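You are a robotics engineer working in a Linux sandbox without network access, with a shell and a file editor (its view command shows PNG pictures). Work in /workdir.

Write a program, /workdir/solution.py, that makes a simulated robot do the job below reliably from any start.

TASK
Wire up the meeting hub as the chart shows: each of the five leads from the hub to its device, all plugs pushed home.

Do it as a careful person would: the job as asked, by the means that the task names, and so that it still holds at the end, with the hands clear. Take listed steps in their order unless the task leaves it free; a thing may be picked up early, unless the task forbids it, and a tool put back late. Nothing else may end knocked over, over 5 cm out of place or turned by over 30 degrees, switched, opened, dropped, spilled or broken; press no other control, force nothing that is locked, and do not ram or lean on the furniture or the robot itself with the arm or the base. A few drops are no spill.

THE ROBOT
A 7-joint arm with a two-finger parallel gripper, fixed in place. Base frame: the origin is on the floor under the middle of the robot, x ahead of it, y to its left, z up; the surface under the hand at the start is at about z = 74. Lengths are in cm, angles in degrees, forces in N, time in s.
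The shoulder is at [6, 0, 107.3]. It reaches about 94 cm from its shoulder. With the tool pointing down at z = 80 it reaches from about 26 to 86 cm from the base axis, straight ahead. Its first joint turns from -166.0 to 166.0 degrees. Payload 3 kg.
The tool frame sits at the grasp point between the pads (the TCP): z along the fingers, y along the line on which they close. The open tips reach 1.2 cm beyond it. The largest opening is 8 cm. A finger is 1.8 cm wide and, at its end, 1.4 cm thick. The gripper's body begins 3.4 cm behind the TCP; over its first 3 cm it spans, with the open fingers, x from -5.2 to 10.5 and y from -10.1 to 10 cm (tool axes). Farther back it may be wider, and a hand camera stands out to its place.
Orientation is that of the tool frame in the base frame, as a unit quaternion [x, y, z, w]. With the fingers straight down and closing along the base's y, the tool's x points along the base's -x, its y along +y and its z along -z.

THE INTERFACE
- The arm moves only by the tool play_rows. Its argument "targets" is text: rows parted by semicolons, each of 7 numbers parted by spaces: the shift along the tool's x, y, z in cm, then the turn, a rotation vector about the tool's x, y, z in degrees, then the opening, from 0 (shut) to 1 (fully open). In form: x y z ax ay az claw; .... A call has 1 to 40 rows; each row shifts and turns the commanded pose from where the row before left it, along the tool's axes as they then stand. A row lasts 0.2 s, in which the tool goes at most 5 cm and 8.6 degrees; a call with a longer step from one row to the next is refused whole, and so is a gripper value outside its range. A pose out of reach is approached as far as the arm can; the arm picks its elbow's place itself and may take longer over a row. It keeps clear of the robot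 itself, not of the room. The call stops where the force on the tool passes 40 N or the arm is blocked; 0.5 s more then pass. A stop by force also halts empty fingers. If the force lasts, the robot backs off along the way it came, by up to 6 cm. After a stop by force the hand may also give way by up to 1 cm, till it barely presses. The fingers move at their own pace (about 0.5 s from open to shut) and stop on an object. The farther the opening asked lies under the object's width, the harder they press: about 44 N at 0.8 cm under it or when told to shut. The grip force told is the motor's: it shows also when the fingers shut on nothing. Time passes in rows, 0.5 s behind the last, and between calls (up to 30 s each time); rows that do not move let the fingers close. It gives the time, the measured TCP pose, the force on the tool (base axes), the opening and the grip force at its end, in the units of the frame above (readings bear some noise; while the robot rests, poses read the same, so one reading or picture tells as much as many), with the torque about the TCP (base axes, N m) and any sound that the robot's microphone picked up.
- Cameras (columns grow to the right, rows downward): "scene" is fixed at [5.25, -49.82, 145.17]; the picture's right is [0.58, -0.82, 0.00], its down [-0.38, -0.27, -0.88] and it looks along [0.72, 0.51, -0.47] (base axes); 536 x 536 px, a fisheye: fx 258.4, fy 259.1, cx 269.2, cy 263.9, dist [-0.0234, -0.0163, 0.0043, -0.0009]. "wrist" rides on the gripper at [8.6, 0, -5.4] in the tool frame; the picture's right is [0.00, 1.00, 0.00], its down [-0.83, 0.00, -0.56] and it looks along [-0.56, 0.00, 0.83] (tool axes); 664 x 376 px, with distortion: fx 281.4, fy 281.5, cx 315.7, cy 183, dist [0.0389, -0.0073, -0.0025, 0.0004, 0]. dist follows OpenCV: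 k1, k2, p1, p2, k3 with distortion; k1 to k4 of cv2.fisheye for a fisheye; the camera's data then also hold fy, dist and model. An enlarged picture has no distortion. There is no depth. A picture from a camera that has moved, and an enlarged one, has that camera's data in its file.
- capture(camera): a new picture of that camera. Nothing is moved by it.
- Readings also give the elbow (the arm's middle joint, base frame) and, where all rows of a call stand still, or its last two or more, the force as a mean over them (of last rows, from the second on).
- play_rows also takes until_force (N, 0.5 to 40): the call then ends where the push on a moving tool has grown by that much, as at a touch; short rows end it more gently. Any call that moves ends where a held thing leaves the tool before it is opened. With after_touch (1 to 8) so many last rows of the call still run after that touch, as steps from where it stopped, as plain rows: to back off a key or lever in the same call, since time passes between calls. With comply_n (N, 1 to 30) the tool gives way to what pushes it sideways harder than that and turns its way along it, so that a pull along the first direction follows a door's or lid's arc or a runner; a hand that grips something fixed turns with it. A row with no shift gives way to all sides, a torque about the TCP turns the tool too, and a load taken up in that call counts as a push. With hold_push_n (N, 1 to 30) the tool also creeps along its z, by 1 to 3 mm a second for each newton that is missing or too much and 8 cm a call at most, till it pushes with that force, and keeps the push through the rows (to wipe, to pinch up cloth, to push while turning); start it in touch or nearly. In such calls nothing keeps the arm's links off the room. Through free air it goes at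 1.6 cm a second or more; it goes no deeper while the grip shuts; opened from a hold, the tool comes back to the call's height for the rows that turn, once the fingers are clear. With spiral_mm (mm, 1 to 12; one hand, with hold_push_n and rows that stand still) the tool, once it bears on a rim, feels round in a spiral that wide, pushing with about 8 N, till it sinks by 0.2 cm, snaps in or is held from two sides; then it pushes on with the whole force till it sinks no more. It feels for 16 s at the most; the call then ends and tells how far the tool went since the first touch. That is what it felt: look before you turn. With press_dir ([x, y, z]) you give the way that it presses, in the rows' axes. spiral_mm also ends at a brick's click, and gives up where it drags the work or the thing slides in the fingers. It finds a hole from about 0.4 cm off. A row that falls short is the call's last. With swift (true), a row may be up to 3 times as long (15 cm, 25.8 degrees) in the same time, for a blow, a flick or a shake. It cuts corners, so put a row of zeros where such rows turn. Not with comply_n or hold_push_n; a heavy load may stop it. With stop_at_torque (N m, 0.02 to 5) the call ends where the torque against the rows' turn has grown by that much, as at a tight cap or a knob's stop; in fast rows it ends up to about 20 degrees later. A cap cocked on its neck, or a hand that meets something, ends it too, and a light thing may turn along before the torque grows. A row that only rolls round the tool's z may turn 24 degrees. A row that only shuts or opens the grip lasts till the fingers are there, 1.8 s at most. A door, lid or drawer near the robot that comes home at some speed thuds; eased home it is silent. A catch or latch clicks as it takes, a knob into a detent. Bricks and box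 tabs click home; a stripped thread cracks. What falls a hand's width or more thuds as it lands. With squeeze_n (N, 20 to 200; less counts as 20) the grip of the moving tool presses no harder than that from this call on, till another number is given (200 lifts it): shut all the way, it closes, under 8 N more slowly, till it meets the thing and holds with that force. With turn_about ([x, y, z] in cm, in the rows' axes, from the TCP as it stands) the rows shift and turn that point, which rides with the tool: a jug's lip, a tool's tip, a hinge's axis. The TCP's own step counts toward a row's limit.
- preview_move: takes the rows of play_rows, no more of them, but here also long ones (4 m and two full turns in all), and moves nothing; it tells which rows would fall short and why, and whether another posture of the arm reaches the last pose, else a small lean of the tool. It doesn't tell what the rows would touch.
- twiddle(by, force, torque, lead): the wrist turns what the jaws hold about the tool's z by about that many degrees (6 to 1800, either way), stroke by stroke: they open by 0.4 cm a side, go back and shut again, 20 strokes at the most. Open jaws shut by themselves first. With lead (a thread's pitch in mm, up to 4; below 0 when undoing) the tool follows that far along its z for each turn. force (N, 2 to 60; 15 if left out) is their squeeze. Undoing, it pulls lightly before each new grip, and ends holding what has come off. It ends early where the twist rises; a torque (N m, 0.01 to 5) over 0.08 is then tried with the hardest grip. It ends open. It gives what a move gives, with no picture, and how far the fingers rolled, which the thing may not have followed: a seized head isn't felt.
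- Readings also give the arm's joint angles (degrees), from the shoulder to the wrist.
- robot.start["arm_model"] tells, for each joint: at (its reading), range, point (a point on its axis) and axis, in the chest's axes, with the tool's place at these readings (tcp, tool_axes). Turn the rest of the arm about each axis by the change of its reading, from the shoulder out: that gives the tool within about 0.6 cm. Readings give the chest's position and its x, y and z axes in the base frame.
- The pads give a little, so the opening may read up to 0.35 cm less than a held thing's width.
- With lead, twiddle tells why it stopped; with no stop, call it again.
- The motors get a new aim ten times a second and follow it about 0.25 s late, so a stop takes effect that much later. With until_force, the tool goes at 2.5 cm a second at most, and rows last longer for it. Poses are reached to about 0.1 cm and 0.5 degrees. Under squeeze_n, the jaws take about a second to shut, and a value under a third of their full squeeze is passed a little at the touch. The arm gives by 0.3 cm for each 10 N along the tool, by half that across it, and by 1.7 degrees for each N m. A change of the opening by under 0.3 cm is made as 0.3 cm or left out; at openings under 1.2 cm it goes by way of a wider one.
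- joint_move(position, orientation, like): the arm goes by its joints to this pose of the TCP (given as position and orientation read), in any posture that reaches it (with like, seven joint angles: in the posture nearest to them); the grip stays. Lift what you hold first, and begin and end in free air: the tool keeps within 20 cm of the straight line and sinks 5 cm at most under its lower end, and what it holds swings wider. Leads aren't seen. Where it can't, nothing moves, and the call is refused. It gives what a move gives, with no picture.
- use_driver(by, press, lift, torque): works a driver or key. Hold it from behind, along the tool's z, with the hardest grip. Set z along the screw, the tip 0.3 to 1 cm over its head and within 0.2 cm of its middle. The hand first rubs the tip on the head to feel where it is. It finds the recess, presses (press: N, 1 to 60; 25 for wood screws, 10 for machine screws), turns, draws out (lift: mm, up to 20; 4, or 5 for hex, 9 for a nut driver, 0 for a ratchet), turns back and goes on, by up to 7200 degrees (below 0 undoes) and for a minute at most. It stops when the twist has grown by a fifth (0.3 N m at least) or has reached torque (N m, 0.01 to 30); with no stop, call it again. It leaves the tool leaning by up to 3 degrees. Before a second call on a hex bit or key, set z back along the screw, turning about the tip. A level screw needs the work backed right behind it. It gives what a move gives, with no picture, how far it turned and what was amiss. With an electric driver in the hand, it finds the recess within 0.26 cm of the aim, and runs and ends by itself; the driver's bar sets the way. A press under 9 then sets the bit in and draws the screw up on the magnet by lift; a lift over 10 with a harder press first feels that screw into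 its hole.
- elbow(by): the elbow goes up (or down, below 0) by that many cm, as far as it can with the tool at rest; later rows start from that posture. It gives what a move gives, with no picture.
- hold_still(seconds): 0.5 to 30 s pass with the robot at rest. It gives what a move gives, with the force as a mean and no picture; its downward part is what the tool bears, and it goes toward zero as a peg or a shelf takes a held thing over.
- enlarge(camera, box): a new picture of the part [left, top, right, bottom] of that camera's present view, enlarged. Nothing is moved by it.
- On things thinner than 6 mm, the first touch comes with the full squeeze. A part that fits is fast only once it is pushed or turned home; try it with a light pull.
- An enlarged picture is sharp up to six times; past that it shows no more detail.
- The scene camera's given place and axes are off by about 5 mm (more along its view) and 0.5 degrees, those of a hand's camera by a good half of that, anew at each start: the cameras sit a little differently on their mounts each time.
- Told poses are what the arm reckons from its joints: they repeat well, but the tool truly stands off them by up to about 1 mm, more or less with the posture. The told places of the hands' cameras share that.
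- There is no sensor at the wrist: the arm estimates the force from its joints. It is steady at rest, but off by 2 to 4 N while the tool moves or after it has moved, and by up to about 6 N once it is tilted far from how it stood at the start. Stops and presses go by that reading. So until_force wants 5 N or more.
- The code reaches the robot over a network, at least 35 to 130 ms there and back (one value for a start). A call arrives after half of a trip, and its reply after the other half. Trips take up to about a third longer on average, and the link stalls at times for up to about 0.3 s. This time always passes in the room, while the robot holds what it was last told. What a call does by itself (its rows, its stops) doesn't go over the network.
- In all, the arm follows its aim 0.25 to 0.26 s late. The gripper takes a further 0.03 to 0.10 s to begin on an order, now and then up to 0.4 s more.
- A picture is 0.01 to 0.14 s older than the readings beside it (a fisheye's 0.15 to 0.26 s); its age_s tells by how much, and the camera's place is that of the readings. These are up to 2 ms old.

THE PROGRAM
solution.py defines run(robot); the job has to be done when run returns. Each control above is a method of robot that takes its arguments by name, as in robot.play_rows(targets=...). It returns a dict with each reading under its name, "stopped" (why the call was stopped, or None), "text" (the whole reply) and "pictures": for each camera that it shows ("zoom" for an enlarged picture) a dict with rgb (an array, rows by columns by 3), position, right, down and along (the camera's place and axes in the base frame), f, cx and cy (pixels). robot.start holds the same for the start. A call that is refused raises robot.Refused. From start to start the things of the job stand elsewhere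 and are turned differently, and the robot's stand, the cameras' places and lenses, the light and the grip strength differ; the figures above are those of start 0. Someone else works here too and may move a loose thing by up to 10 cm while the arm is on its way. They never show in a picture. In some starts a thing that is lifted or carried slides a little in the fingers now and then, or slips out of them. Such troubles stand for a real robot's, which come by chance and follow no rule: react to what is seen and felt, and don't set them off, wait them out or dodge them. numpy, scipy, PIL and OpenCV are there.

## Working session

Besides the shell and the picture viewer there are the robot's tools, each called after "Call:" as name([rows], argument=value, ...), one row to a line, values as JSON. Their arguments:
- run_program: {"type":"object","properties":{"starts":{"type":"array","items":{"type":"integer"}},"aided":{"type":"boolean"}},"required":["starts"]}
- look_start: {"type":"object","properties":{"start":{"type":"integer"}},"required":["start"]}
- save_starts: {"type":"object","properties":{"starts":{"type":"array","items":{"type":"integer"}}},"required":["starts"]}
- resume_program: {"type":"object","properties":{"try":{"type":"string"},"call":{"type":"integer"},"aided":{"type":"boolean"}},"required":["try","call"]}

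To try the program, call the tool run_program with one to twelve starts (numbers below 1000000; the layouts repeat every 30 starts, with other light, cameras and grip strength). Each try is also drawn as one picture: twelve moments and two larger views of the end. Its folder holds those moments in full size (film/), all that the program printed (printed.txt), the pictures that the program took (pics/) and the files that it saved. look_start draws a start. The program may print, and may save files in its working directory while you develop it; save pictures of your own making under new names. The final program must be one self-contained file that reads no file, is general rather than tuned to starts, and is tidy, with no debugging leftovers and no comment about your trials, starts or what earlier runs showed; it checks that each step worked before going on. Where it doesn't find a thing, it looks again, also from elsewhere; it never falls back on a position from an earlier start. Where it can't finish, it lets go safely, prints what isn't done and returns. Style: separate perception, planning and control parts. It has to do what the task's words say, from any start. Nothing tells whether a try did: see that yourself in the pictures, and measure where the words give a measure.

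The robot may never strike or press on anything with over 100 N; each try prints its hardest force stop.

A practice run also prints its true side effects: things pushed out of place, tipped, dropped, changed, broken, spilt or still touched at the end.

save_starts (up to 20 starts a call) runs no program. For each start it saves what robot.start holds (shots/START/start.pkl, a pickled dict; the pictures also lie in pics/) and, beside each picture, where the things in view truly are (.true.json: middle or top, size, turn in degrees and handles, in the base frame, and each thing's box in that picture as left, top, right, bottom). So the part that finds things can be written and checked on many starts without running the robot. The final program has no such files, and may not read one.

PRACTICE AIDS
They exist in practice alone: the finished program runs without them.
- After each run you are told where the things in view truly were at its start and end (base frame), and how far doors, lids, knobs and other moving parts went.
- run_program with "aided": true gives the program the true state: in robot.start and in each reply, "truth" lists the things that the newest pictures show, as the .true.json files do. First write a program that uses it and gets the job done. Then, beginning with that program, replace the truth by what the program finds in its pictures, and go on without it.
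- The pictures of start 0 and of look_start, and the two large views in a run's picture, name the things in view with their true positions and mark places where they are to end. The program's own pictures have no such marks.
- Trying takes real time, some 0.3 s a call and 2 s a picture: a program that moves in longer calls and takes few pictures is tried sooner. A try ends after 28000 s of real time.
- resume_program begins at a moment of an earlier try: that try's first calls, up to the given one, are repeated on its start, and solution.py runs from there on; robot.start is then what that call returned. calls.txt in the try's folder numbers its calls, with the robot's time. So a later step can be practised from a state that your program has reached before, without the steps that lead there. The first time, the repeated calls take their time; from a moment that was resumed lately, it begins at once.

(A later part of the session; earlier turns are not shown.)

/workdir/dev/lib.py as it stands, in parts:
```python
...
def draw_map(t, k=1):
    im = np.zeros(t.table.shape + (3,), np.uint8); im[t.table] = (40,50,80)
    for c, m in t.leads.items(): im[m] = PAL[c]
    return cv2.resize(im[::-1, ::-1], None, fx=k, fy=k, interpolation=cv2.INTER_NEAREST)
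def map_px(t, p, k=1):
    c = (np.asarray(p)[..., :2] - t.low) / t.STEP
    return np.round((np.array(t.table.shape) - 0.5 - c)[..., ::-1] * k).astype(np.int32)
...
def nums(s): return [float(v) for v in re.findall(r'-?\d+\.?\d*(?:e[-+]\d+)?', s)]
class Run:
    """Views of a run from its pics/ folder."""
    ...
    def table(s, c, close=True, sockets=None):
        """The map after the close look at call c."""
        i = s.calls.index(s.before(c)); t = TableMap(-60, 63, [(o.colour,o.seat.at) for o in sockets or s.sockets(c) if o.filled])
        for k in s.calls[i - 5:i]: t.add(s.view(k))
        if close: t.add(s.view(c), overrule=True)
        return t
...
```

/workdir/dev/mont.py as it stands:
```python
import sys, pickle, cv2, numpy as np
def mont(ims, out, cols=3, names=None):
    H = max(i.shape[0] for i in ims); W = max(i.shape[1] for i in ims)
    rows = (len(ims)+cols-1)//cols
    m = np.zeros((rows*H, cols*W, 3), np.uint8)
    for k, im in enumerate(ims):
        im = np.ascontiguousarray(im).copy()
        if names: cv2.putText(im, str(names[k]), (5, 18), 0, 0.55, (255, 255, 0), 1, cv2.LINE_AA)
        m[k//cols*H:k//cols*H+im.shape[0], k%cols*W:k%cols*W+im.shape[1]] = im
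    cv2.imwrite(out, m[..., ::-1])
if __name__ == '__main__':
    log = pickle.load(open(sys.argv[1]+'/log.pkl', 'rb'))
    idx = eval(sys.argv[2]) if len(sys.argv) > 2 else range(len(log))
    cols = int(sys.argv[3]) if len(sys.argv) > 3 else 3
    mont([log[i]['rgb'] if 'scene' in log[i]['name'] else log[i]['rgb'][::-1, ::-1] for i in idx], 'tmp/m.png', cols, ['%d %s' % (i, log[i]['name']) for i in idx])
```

```bash
cd /workdir/dev; python summ.py 031; python w2.py 031 | sed -n '1,4p;31,40p'; f=../runs/031_start6016/replies.txt; n=$(grep -n -m1 "stops so far" $f | cut -d: -f1); sed -n "$((n-2)),${n}p" $f | sed 's/| joint angles[^|]*|//; s/ *joints allow[^|]*//' | cut -c1-330; grep -E "END|step|TROUBLE|SNAG|tangle|seated" ../runs/031_start6035/notes.txt | cut -c1-175 | sed -n 13,200p
```

```text
031_start6003 73:wD+ 111:wH+ 153:yD+ 195:oD+ 236:rH+ 277:rD+ 319:gD+ 359:gH+ 395:oH+ 437:yH <444 stopped in row 3: F changed by a> 464:yH+ wall 1102 cpu 39 | seated 10 x 0.09..0.20 sh 0.78 fit 0.52
031_start6007 76:wD+ 115:wH+ 155:gD+ 194:oH+ 230:yD+ 272:rH+ 309:gH+ 344:yH+ 382:rD+ 424:oD <439 the plug is held too short for this socket> 463:oD+ wall 1131 cpu 40 | seated 10 x 0.06..0.19 sh 0.84 fit 0.53
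031_start6016 73:gD+ 113:yD+ 153:oD+ 197:yH+ 235:wD+ 277:wH+ 320:gH+ 357:rH+ 395:rD+ 434:oH <441 the fingers came down on something> 457:oH+ wall 1073 cpu 41 | seated 10 x 0.05..0.13 sh 0.87 fit 0.49
031_start6021 76:wD+ 115:wH+ 154:oH+ 196:rH+ 233:yD+ 276:yH+ 315:oD+~spiral 358:rD+ 398:gH+ 435:gD+ wall 1127 cpu 37 | seated 10 x 0.01..0.18 sh 0.87 fit 0.52
031_start6023 82:gH?~drag 110:gD?~drag 136:yD+ 177:gH+ 223:gD+ 266:rH+ 308:rD+ 350:wH+ 390:oH+ 426:wD+ 470:yH?~drag 497:yH+ 535:oD~move 563:oD+ wall 1242 cpu 48 | seated 10 x -0.00..0.13 sh 0.82 fit 0.51
031_start6024 73:yD+ 111:oD+ 158:yH+ 199:oH+ 239:wD+ 280:wH+ 318:gH+ 356:rH+ 397:gD+ 440:rD~drag 466:rD+ wall 1085 cpu 40 | seated 10 x -0.01..0.18 sh 0.85 fit 0.51
031_start6025 73:wH+ 113:oH+ 151:wD+ 191:rH+ 228:yD+ 270:yH+ 308:oD+~spiral+ 367:gH+ 407:rD+ 449:gD~move <456 the fingers came down on something> 473:gD~move 505:gD+ wall 1193 cpu 45 | seated 10 x 0.03..0.16 sh 0.85 fit 0.47
031_start6026 75:gD+ 114:wD+ 154:wH~drag 182:wH+ 221:rH?~drag 247:yD+~spiral 286:rD?~drag 313:rD+ 353:rH+ 392:gH+ 429:yH+ 468:oD+ 512:oH~drag 536:oH+ wall 1262 cpu 48 | seated 10 x 0.07..0.21 sh 0.84 fit 0.43
031_start6027 72:yD+ 115:wD+ 156:wH+ 195:rH+ 230:oH+ 267:yH+ 308:gH+ 348:oD+ 385:rD~move 415:gD+ 460:rD+ wall 1117 cpu 40 | seated 10 x 0.06..0.16 sh 0.78 fit 0.51
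031_start6029 72:yD+ 112:gH~move 140:yH+ 178:oD+ 219:gD+ 258:wD+ 299:wH+ 336:rH+ 373:gH+ 414:rD+ 452:oH+ wall 1177 cpu 46 | seated 10 x 0.04..0.13 sh 0.82 fit 0.53
031_start6035 73:wH~move 102:yD+ 141:oD+ 183:yH+ 221:wD+ 263:oH+ 303:rH+ 341:wH+ 380:rD+ 420:gD <436 the plug is not seen to sit straight in the fingers> 461:gH~unpl 501:gH~unpl 543:gD+ 586:rH <595 the fingers closed to 1.47 cm, not on what was meant> 612:gH~drag 640:rH <649 the fingers closed to 1.39 cm, not on what was meant> 666:rH <675 the fingers closed to 1.43 cm, not on what was meant> 692:rH <701 the fingers closed to 1.45 cm, not on what was meant> 718:oH <737 the plug is not seen to sit straight in the fingers> 764:gH~unpl 803:rH <812 the fingers closed to 1.49 cm, not on what was meant> 829:wH~move 861:rH+~spiral 905:gH+ 944:oH <953 the fingers closed to 1.55 cm, not on what was meant> 969:oH+ 1013:wH~unpl 1051:wH~move <1059 the fingers closed to 0.94 cm, not on what was meant> wall 2815 cpu 105 | seated 8 x -0.39..0.00 sh 0.00 fit 0.37
031_start6079 79:rH?~drag 105:yH+ 148:oH+ 190:yD+ 234:oD?~drag 261:oD+ 302:gD~move 332:wD+ 376:rD+ 420:gD+ 461:gH+ 500:wH+ 540:rH+ wall 1399 cpu 64 | seated 10 x 0.10..0.20 sh 0.84 fit 0.57
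-0.12 start6021 gD -3.53(11) -3.41(20) -3.02(18)* -2.92(26)*
-0.10 start6026 gD -3.31(12) -3.08(18) -2.70(18)* -2.65(28)*
-0.08 start6024 yD -3.20(13) -2.79(13)* -2.78(26)*
-0.07 start6025 gD -3.07(17) -2.70(17)* -2.70(25)*
-99 0 0 nan nan
0 2 0 nan nan
2 4 0 nan nan
4 6 7 0.004 0.0
6 9 38 -0.007 0.03
9 99 65 0.001 0.02
final force [16.2   20.725 26.2   30.355 30.9  ] steps [ 0  0  2 49 52  5  0  2]
464 play_rows {'until_force': 7} 12 | t: 692.6 | position: [42.22, 39.15, 75.8] | wrist_force: [1.2, -0.4, 2.0] | gripper_width: 2.7 | grip_force: 0.1
465 play_rows {'until_force': 6} 10 | t: 694.5 | position: [42.25, 39.2, 75.45] | wrist_force: [-0.5, 0.1, 1.2] | gripper_width: 2.7 | grip_force: 0.1| stopped in row 7: the force on the tool changed by as much as was asked; the commanded pose now lies on the row's line, as far along as the tool got
466 play_rows {'squeeze_n': 200} 3 | t: 695.3 | position: [42.24, 39.19, 75.46] | wrist_force: [0.1, 0.4, 0.8] | mean force: [-1.42, -0.24, 3.77] | gripper_width: 1.11 | grip_force: 35.8| stops so far: 1, the hardest at 40 N | stopped in row 1: the force on the tool passed its limit at 40 N (the readings are from after the stop)
[218 330s] tangle r<g- g<r- o<y- w<g+ | wD -0.4 gH 0.5 rH 2.4 oH 6.8 rD 11.9 gD 13.3 wH 26.4
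[221 334s] END the white lead at its device [-11.9   0.5   0.5] -24 0000001101
[221 334s] step plug_in 0.0 0.0 open 3.3 gap 0.0 back 1 Hold(lean=28, setback=2.85, cost=0.0) [-13.1   1.    1.5] None 0
[260 403s] tangle r<g- g<r- o<w+- o<y- w<g+ y<w+ | oH 1.7 rH 2.3 gH 5.3 gD 6.3 rD 11.9 wH 21.9
[263 408s] END the orange lead at the hub [-11.9  -5.5   0.6] 21 0000001111
[263 408s] step plug_in 0.0 0.0 open 2.8 gap 0.0 back 1 Hold(lean=15, setback=2.1, cost=0.0) [-12.5  -5.7   1.4] None 0
[298 466s] tangle r<g- g<r- w<o-+ o<y- w<g+ y<w+ | rH 2.3 gH 5.3 gD 6.3 rD 11.9 wH 20.7
[303 473s] END the red lead at the hub [-16.8  28.6   0.6] 27 0000101111
[303 473s] step plug_in 2.0 2.0 open 2.8 gap 0.5 back 1 Hold(lean=15, setback=2.1, cost=0.0) [-17.3  28.3   1.8] None 0
[338 531s] tangle r<g- g<r- r<w- w<o-+ o<y- g<w- y<w+ | wH 2.5 rD 7.2 gD 15.5 gH 23.7
[341 536s] END the white lead at the hub [-19.5  13.    0.5] 89 0001101111
[341 536s] step plug_in 3.7 3.7 open 3.3 gap 0.5 back 7 Hold(lean=15, setback=2.1, cost=0.0) [-19.6  12.4   1.8] None 0
[378 599s] tangle o<r+- w<r+ r<w+ o<w- o<y- y<w+ | rD 0.3 gH 5.1 gD 5.8
[380 603s] END the red lead at its device [-21.   18.2   0.6] 83 0001111111
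[380 603s] step plug_in 0.6 0.6 open 2.8 gap 0.0 back 1 Hold(lean=28, setback=2.85, cost=0.0) [-21.2  16.8   1.5] None 0
[417 665s] tangle o<r+- r<g- g<r- w<r+ r<w+ o<g-+ o<w- o<y- w<g+ g<w+ y<w+ | gD 2.4 gH 5.2
[420 671s] END the green lead at its device [-10.3  17.2   0.6] 53 0101111111
[420 671s] step plug_in 2.0 2.0 open 2.8 gap 0.5 back 1 Hold(lean=28, setback=2.85, cost=0.0) [-11.1  16.1   1.9] None 0
[436 701s] TROUBLE the plug is not seen to sit straight in the fingers
[458 740s] tangle g<r-+ w<r+ r<w+ o<w-+- o<y- y<w+ | gH -0.8 gD 3.8
[461 745s] END the green lead at the hub [-5.4  6.1  0.6] 45 0101111111
[461 745s] step unplug 16.1 0.0 open 2.3 gap 0.5 back 3 Hold(lean=15, setback=2.1, cost=0.0) [-2.1  7.5  4. ] None 0
[484 784s] seated red [-0.39 -0.06 -0.  ] 0.03 [0. 0. 0.]
[486 785s] seated red [-0.09  0.   -0.  ] 0.02 [0. 0. 0.]
[498 798s] tangle o<r+- g<r-+ w<r+ r<w+ o<w-+- o<y- y<w+ | gH -1.4 gD 0.7 rH 8.7
[501 804s] END the green lead at the hub [-4.9  5.4  0.6] 37 0100111111
[501 804s] step unplug 17.5 0.0 open 2.3 gap 0.5 back 3 Hold(lean=15, setback=2.1, cost=0.0) [-2.1  3.1  4. ] None 0
[524 847s] seated orange [0. 0. 0.] 0.0 [0. 0. 0.]
[526 848s] seated orange [0. 0. 0.] 0.0 [0. 0. 0.]
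[538 862s] tangle r<o- g<r-+ w<r+ r<w+ g<o- o<w-+- o<y- y<w+ | gD 1.4 rH 3.0 oH 3.4 gH 5.1
[543 870s] END the green lead at its device [-5.8 33.5  0.6] 48 0100011111
[543 870s] step plug_in 1.0 1.0 open 3.6 gap 0.0 back 1 Hold(lean=28, setback=2.85, cost=0.0) [-6.7 32.5  1.5] None 0
[583 930s] tangle r<o- g<r-+ w<r+ r<w+ g<o- o<w-+- o<y- w<g+ g<w+ y<w+ | rH -2.9 gH -0.7 oH 12.3
[586 935s] END the red lead at the hub [-4.5  9.4  0.6] -21 1100011111
[586 935s] step plug_in 1.0 0.3 open 2.8 gap 0.0 back 1 Hold(lean=15, setback=2.4, cost=0.3) [-5.4  9.7  1.4] None 0
[595 951s] TROUBLE the fingers closed to 1.47 cm, not on what was meant
[609 978s] tangle r<o- g<r-+ w<r+ r<w+ g<o- o<w-+- o<y- w<g+ g<w+ y<w+ | gH -0.7 rH 1.6 oH 12.3
[612 982s] END the green lead at the hub [-2.6  2.9  0.6] 14 1100011111
[612 982s] step drag_clear 11.6 8.6 open 1.5 gap 0.0 back 0 None [-13.6   6.4   1.2] [-17.5  11.5   1.2] 0
[637 1028s] tangle r<o- g<r-+ w<r+ r<w+ g<o- o<w-+- o<y- w<g+ y<w+ | rH 1.9 oH 10.4 gH 13.6
[640 1032s] END the red lead at the hub [-4.   8.7  0.6] -8 1100011111
[640 1032s] step plug_in 1.9 0.5 open 1.9 gap 0.0 back 1 Hold(lean=15, setback=2.1, cost=0.0) [-4.6  8.8  1.4] None 0
[649 1050s] TROUBLE the fingers closed to 1.39 cm, not on what was meant
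[663 1076s] tangle r<o- g<r-+ w<r+ r<w+ g<o- o<w-+- o<y- w<g+ y<w+ | rH 6.3 oH 10.4 gH 13.8
[666 1082s] END the red lead at the hub [-4.   8.8  0.6] -6 1100011111
[666 1082s] step plug_in 7.1 2.8 open 2.8 gap 0.5 back 1 Hold(lean=28, setback=2.85, cost=0.8) [-5.4  9.   1.9] None 0
[675 1096s] TROUBLE the fingers closed to 1.43 cm, not on what was meant
[689 1124s] tangle r<o- g<r-+ w<r+ r<w+ g<o- o<w-+- o<y- w<g+ y<w+ | rH 9.1 gH 13.8 oH 18.3
[692 1129s] END the red lead at the hub [-4.   8.8  0.6] -6 1100011111
[692 1129s] step plug_in 8.7 0.1 open 2.3 gap 0.0 back 1 Hold(lean=15, setback=2.1, cost=0.0) [-4.6  8.9  1.4] None 0
[701 1145s] TROUBLE the fingers closed to 1.45 cm, not on what was meant
[715 1171s] tangle r<o- g<r-+ w<r+ r<w+ g<o- o<w-+- o<y- w<g+ y<w+ | oH 10.4 gH 14.0 rH 15.2
[718 1176s] END the orange lead at the hub [-2.1 13.5  0.6] 31 1100011111
[718 1176s] step plug_in 6.1 2.8 open 3.1 gap 0.0 back 1 Hold(lean=28, setback=2.85, cost=0.8) [-3.3 12.8  1.5] None 0
[737 1204s] TROUBLE the plug is not seen to sit straight in the fingers
[761 1250s] tangle r<o- g<r-+ w<r+ r<w+ g<o- o<w-+- o<y- w<g+ y<w+ | gH 7.7 rH 9.2 oH 21.3
[764 1255s] END the green lead at the hub [-10.3   1.7   0.6] 144 1100011111
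[764 1255s] step unplug 17.0 0.0 open 2.8 gap 0.5 back 2 Hold(lean=15, setback=2.1, cost=0.0) [-2.1 -1.3  4.1] None 0
[786 1293s] seated white [-0.05 -0.    0.01] 0.44 [7.5 7.7 7.7]
[788 1294s] seated white [-0.04  0.02 -0.  ] 0.43 [7.5 7.6 7.5]
[800 1308s] tangle r<o- g<r-+ w<r+ r<w+ g<o- o<w-+- y<o+ w<g+ y<w+ | rH -0.2 wH[-14.   7.] 0.1 gH 7.3 oH 16.5 wH 25.9
[803 1314s] END the red lead at the hub [-5.4  7.7  0.6] -28 1100001111
[803 1314s] step plug_in 1.7 0.8 open 2.8 gap 0.0 back 1 Hold(lean=28, setback=2.85, cost=0.8) [-6.6  8.4  1.5] None 0
[812 1329s] TROUBLE the fingers closed to 1.49 cm, not on what was meant
[826 1356s] tangle r<o- g<r-+ w<r+ r<w+ g<o- o<w-+- o<y- g<w- y<w+ | wH[-14.   7.] 0.3 rH 3.1 wH 7.7 oH 17.0 gH 26.6
[829 1361s] END the white lead at the hub [-7.2 -3.2  0.5] -12 1100001111
[829 1361s] step move_plug 3.1 0.1 open 2.8 gap 0.0 back 1 Hold(lean=0, setback=1.5, cost=0.0) [-7.2 -3.2  1.2] None 0
[858 1414s] tangle r<o- g<r-+ w<r+ r<w-+ g<o- o<w+-+- o<y- w<g+ y<w+ | rH 7.1 gH 10.7 oH 14.2 wH 36.0
[861 1419s] END the red lead at the hub [-5.4  7.7  0.6] -36 1100001111
[861 1419s] step plug_in 5.9 1.4 open 3.6 gap 0.0 back 1 Hold(lean=15, setback=1.7, cost=0.4) [-5.6  7.8  1.4] None 0
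[902 1481s] tangle r<o- g<r-+ w<r+ g<o- o<w+-+- o<y- w<g+ y<w+ | gH 6.8 oH 12.4 wH 27.1
[905 1487s] END the green lead at the hub [-15.4  -0.4   0.6] -61 1101001111
[905 1487s] step plug_in 1.8 0.5 open 2.3 gap 0.0 back 1 Hold(lean=15, setback=1.7, cost=0.4) [-15.5  -0.3   1.4] None 0
[941 1550s] tangle r<o- r<g+ w<r+ r<w+- g<o- w<o+ o<y- y<w+ | oH 3.4 wH 9.8
[944 1555s] END the orange lead at the hub [-7.5 19.   0.6] -30 1111001111
[944 1555s] step plug_in 0.0 0.0 open 2.8 gap 0.0 back 1 Hold(lean=15, setback=2.1, cost=0.0) [-8.  19.3  1.4] None 0
[953 1570s] TROUBLE the fingers closed to 1.55 cm, not on what was meant
[966 1595s] tangle r<o- r<g+ w<r+ r<w+- g<o- w<o+ o<y- y<w+ | oH 5.9 wH 9.8
[969 1600s] END the orange lead at the hub [-7.5 19.   0.6] -30 1111001111
[969 1600s] step plug_in 4.0 1.3 open 3.2 gap 0.0 back 1 Hold(lean=28, setback=2.85, cost=0.8) [-8.6 19.7  1.5] None 0
[1010 1670s] tangle r<g+ w<r+ r<w+- w<o-+ o<y- y<w+ | wH 10.7
[1013 1674s] END the white lead at the hub [-10.1   6.2   0.5] 99 1111101111
[1013 1674s] step unplug 19.1 0.0 open 2.3 gap 0.5 back 3 Hold(lean=15, setback=2.1, cost=0.0) [-2.1  7.5  4. ] None 0
[1034 1714s] seated red [0. 0. 0.] 0.0 [0. 0. 0.]
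[1036 1715s] seated red [0. 0. 0.] 0.0 [0. 0. 0.]
[1048 1729s] tangle r<g+ g<r+ w<r+ r<w+- w<o-+ o<y- y<w+ | wH[-13.   7.] 1.1 wH 3.1 rH 11.5
[1051 1734s] END the white lead at the hub [-12.    9.6   0.5] 126 1110101111
[1051 1734s] step move_plug 6.1 3.1 open 3.2 gap 0.0 back 1 Hold(lean=0, setback=0.6, cost=0.3) [-12.5  10.3   1.2] None 0
[1059 1749s] TROUBLE the fingers closed to 0.94 cm, not on what was meant/workdir/dev/w2.py:19: RuntimeWarning: Mean of empty slice.
  m=(inc>=a)&(inc<b); print(a,b,m.sum(),dx[m].mean().round(3),np.mean(dx[m]<-0.08).round(2))
numpy/_core/_methods.py:144: RuntimeWarning: invalid value encountered in scalar divide
  ret = ret.dtype.type(ret / rcount)
numpy/_core/fromnumeric.py:3860: RuntimeWarning: Mean of empty slice.
  return _methods._mean(a, axis=axis, dtype=dtype,
```

```bash
cd /workdir/dev; cat > last2.py <<'E'
# last2.py start first last scale left right: cropped survey maps
from lib import *
ims=[];names=[]
r=Run(sys.argv[1]); sc=float(sys.argv[4]); a,b=int(sys.argv[5]),int(sys.argv[6])
for l in [l for l in r.notes if ' END ' in l][int(sys.argv[2]):int(sys.argv[3])]:
    c=int(l[1:].split()[0]); t=r.table(c); im=np.ascontiguousarray(draw_map(t)); p = np.array(nums(l.split('[')[2])[:3])
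    cv2.circle(im, tuple(map(int,map_px(t,p))), 30, (255,0,255), 2)
    ims.append(cv2.resize(im[:,a:b],None,fx=sc,fy=sc,interpolation=cv2.INTER_AREA)); names.append('%d'%c)
mont(ims,'/workdir/tmp/m.png',int(1750/((b-a)*sc)),names)
E
timeout 300 python last2.py 6035 0 16 0.6 180 900
```

```text
(no output)
```

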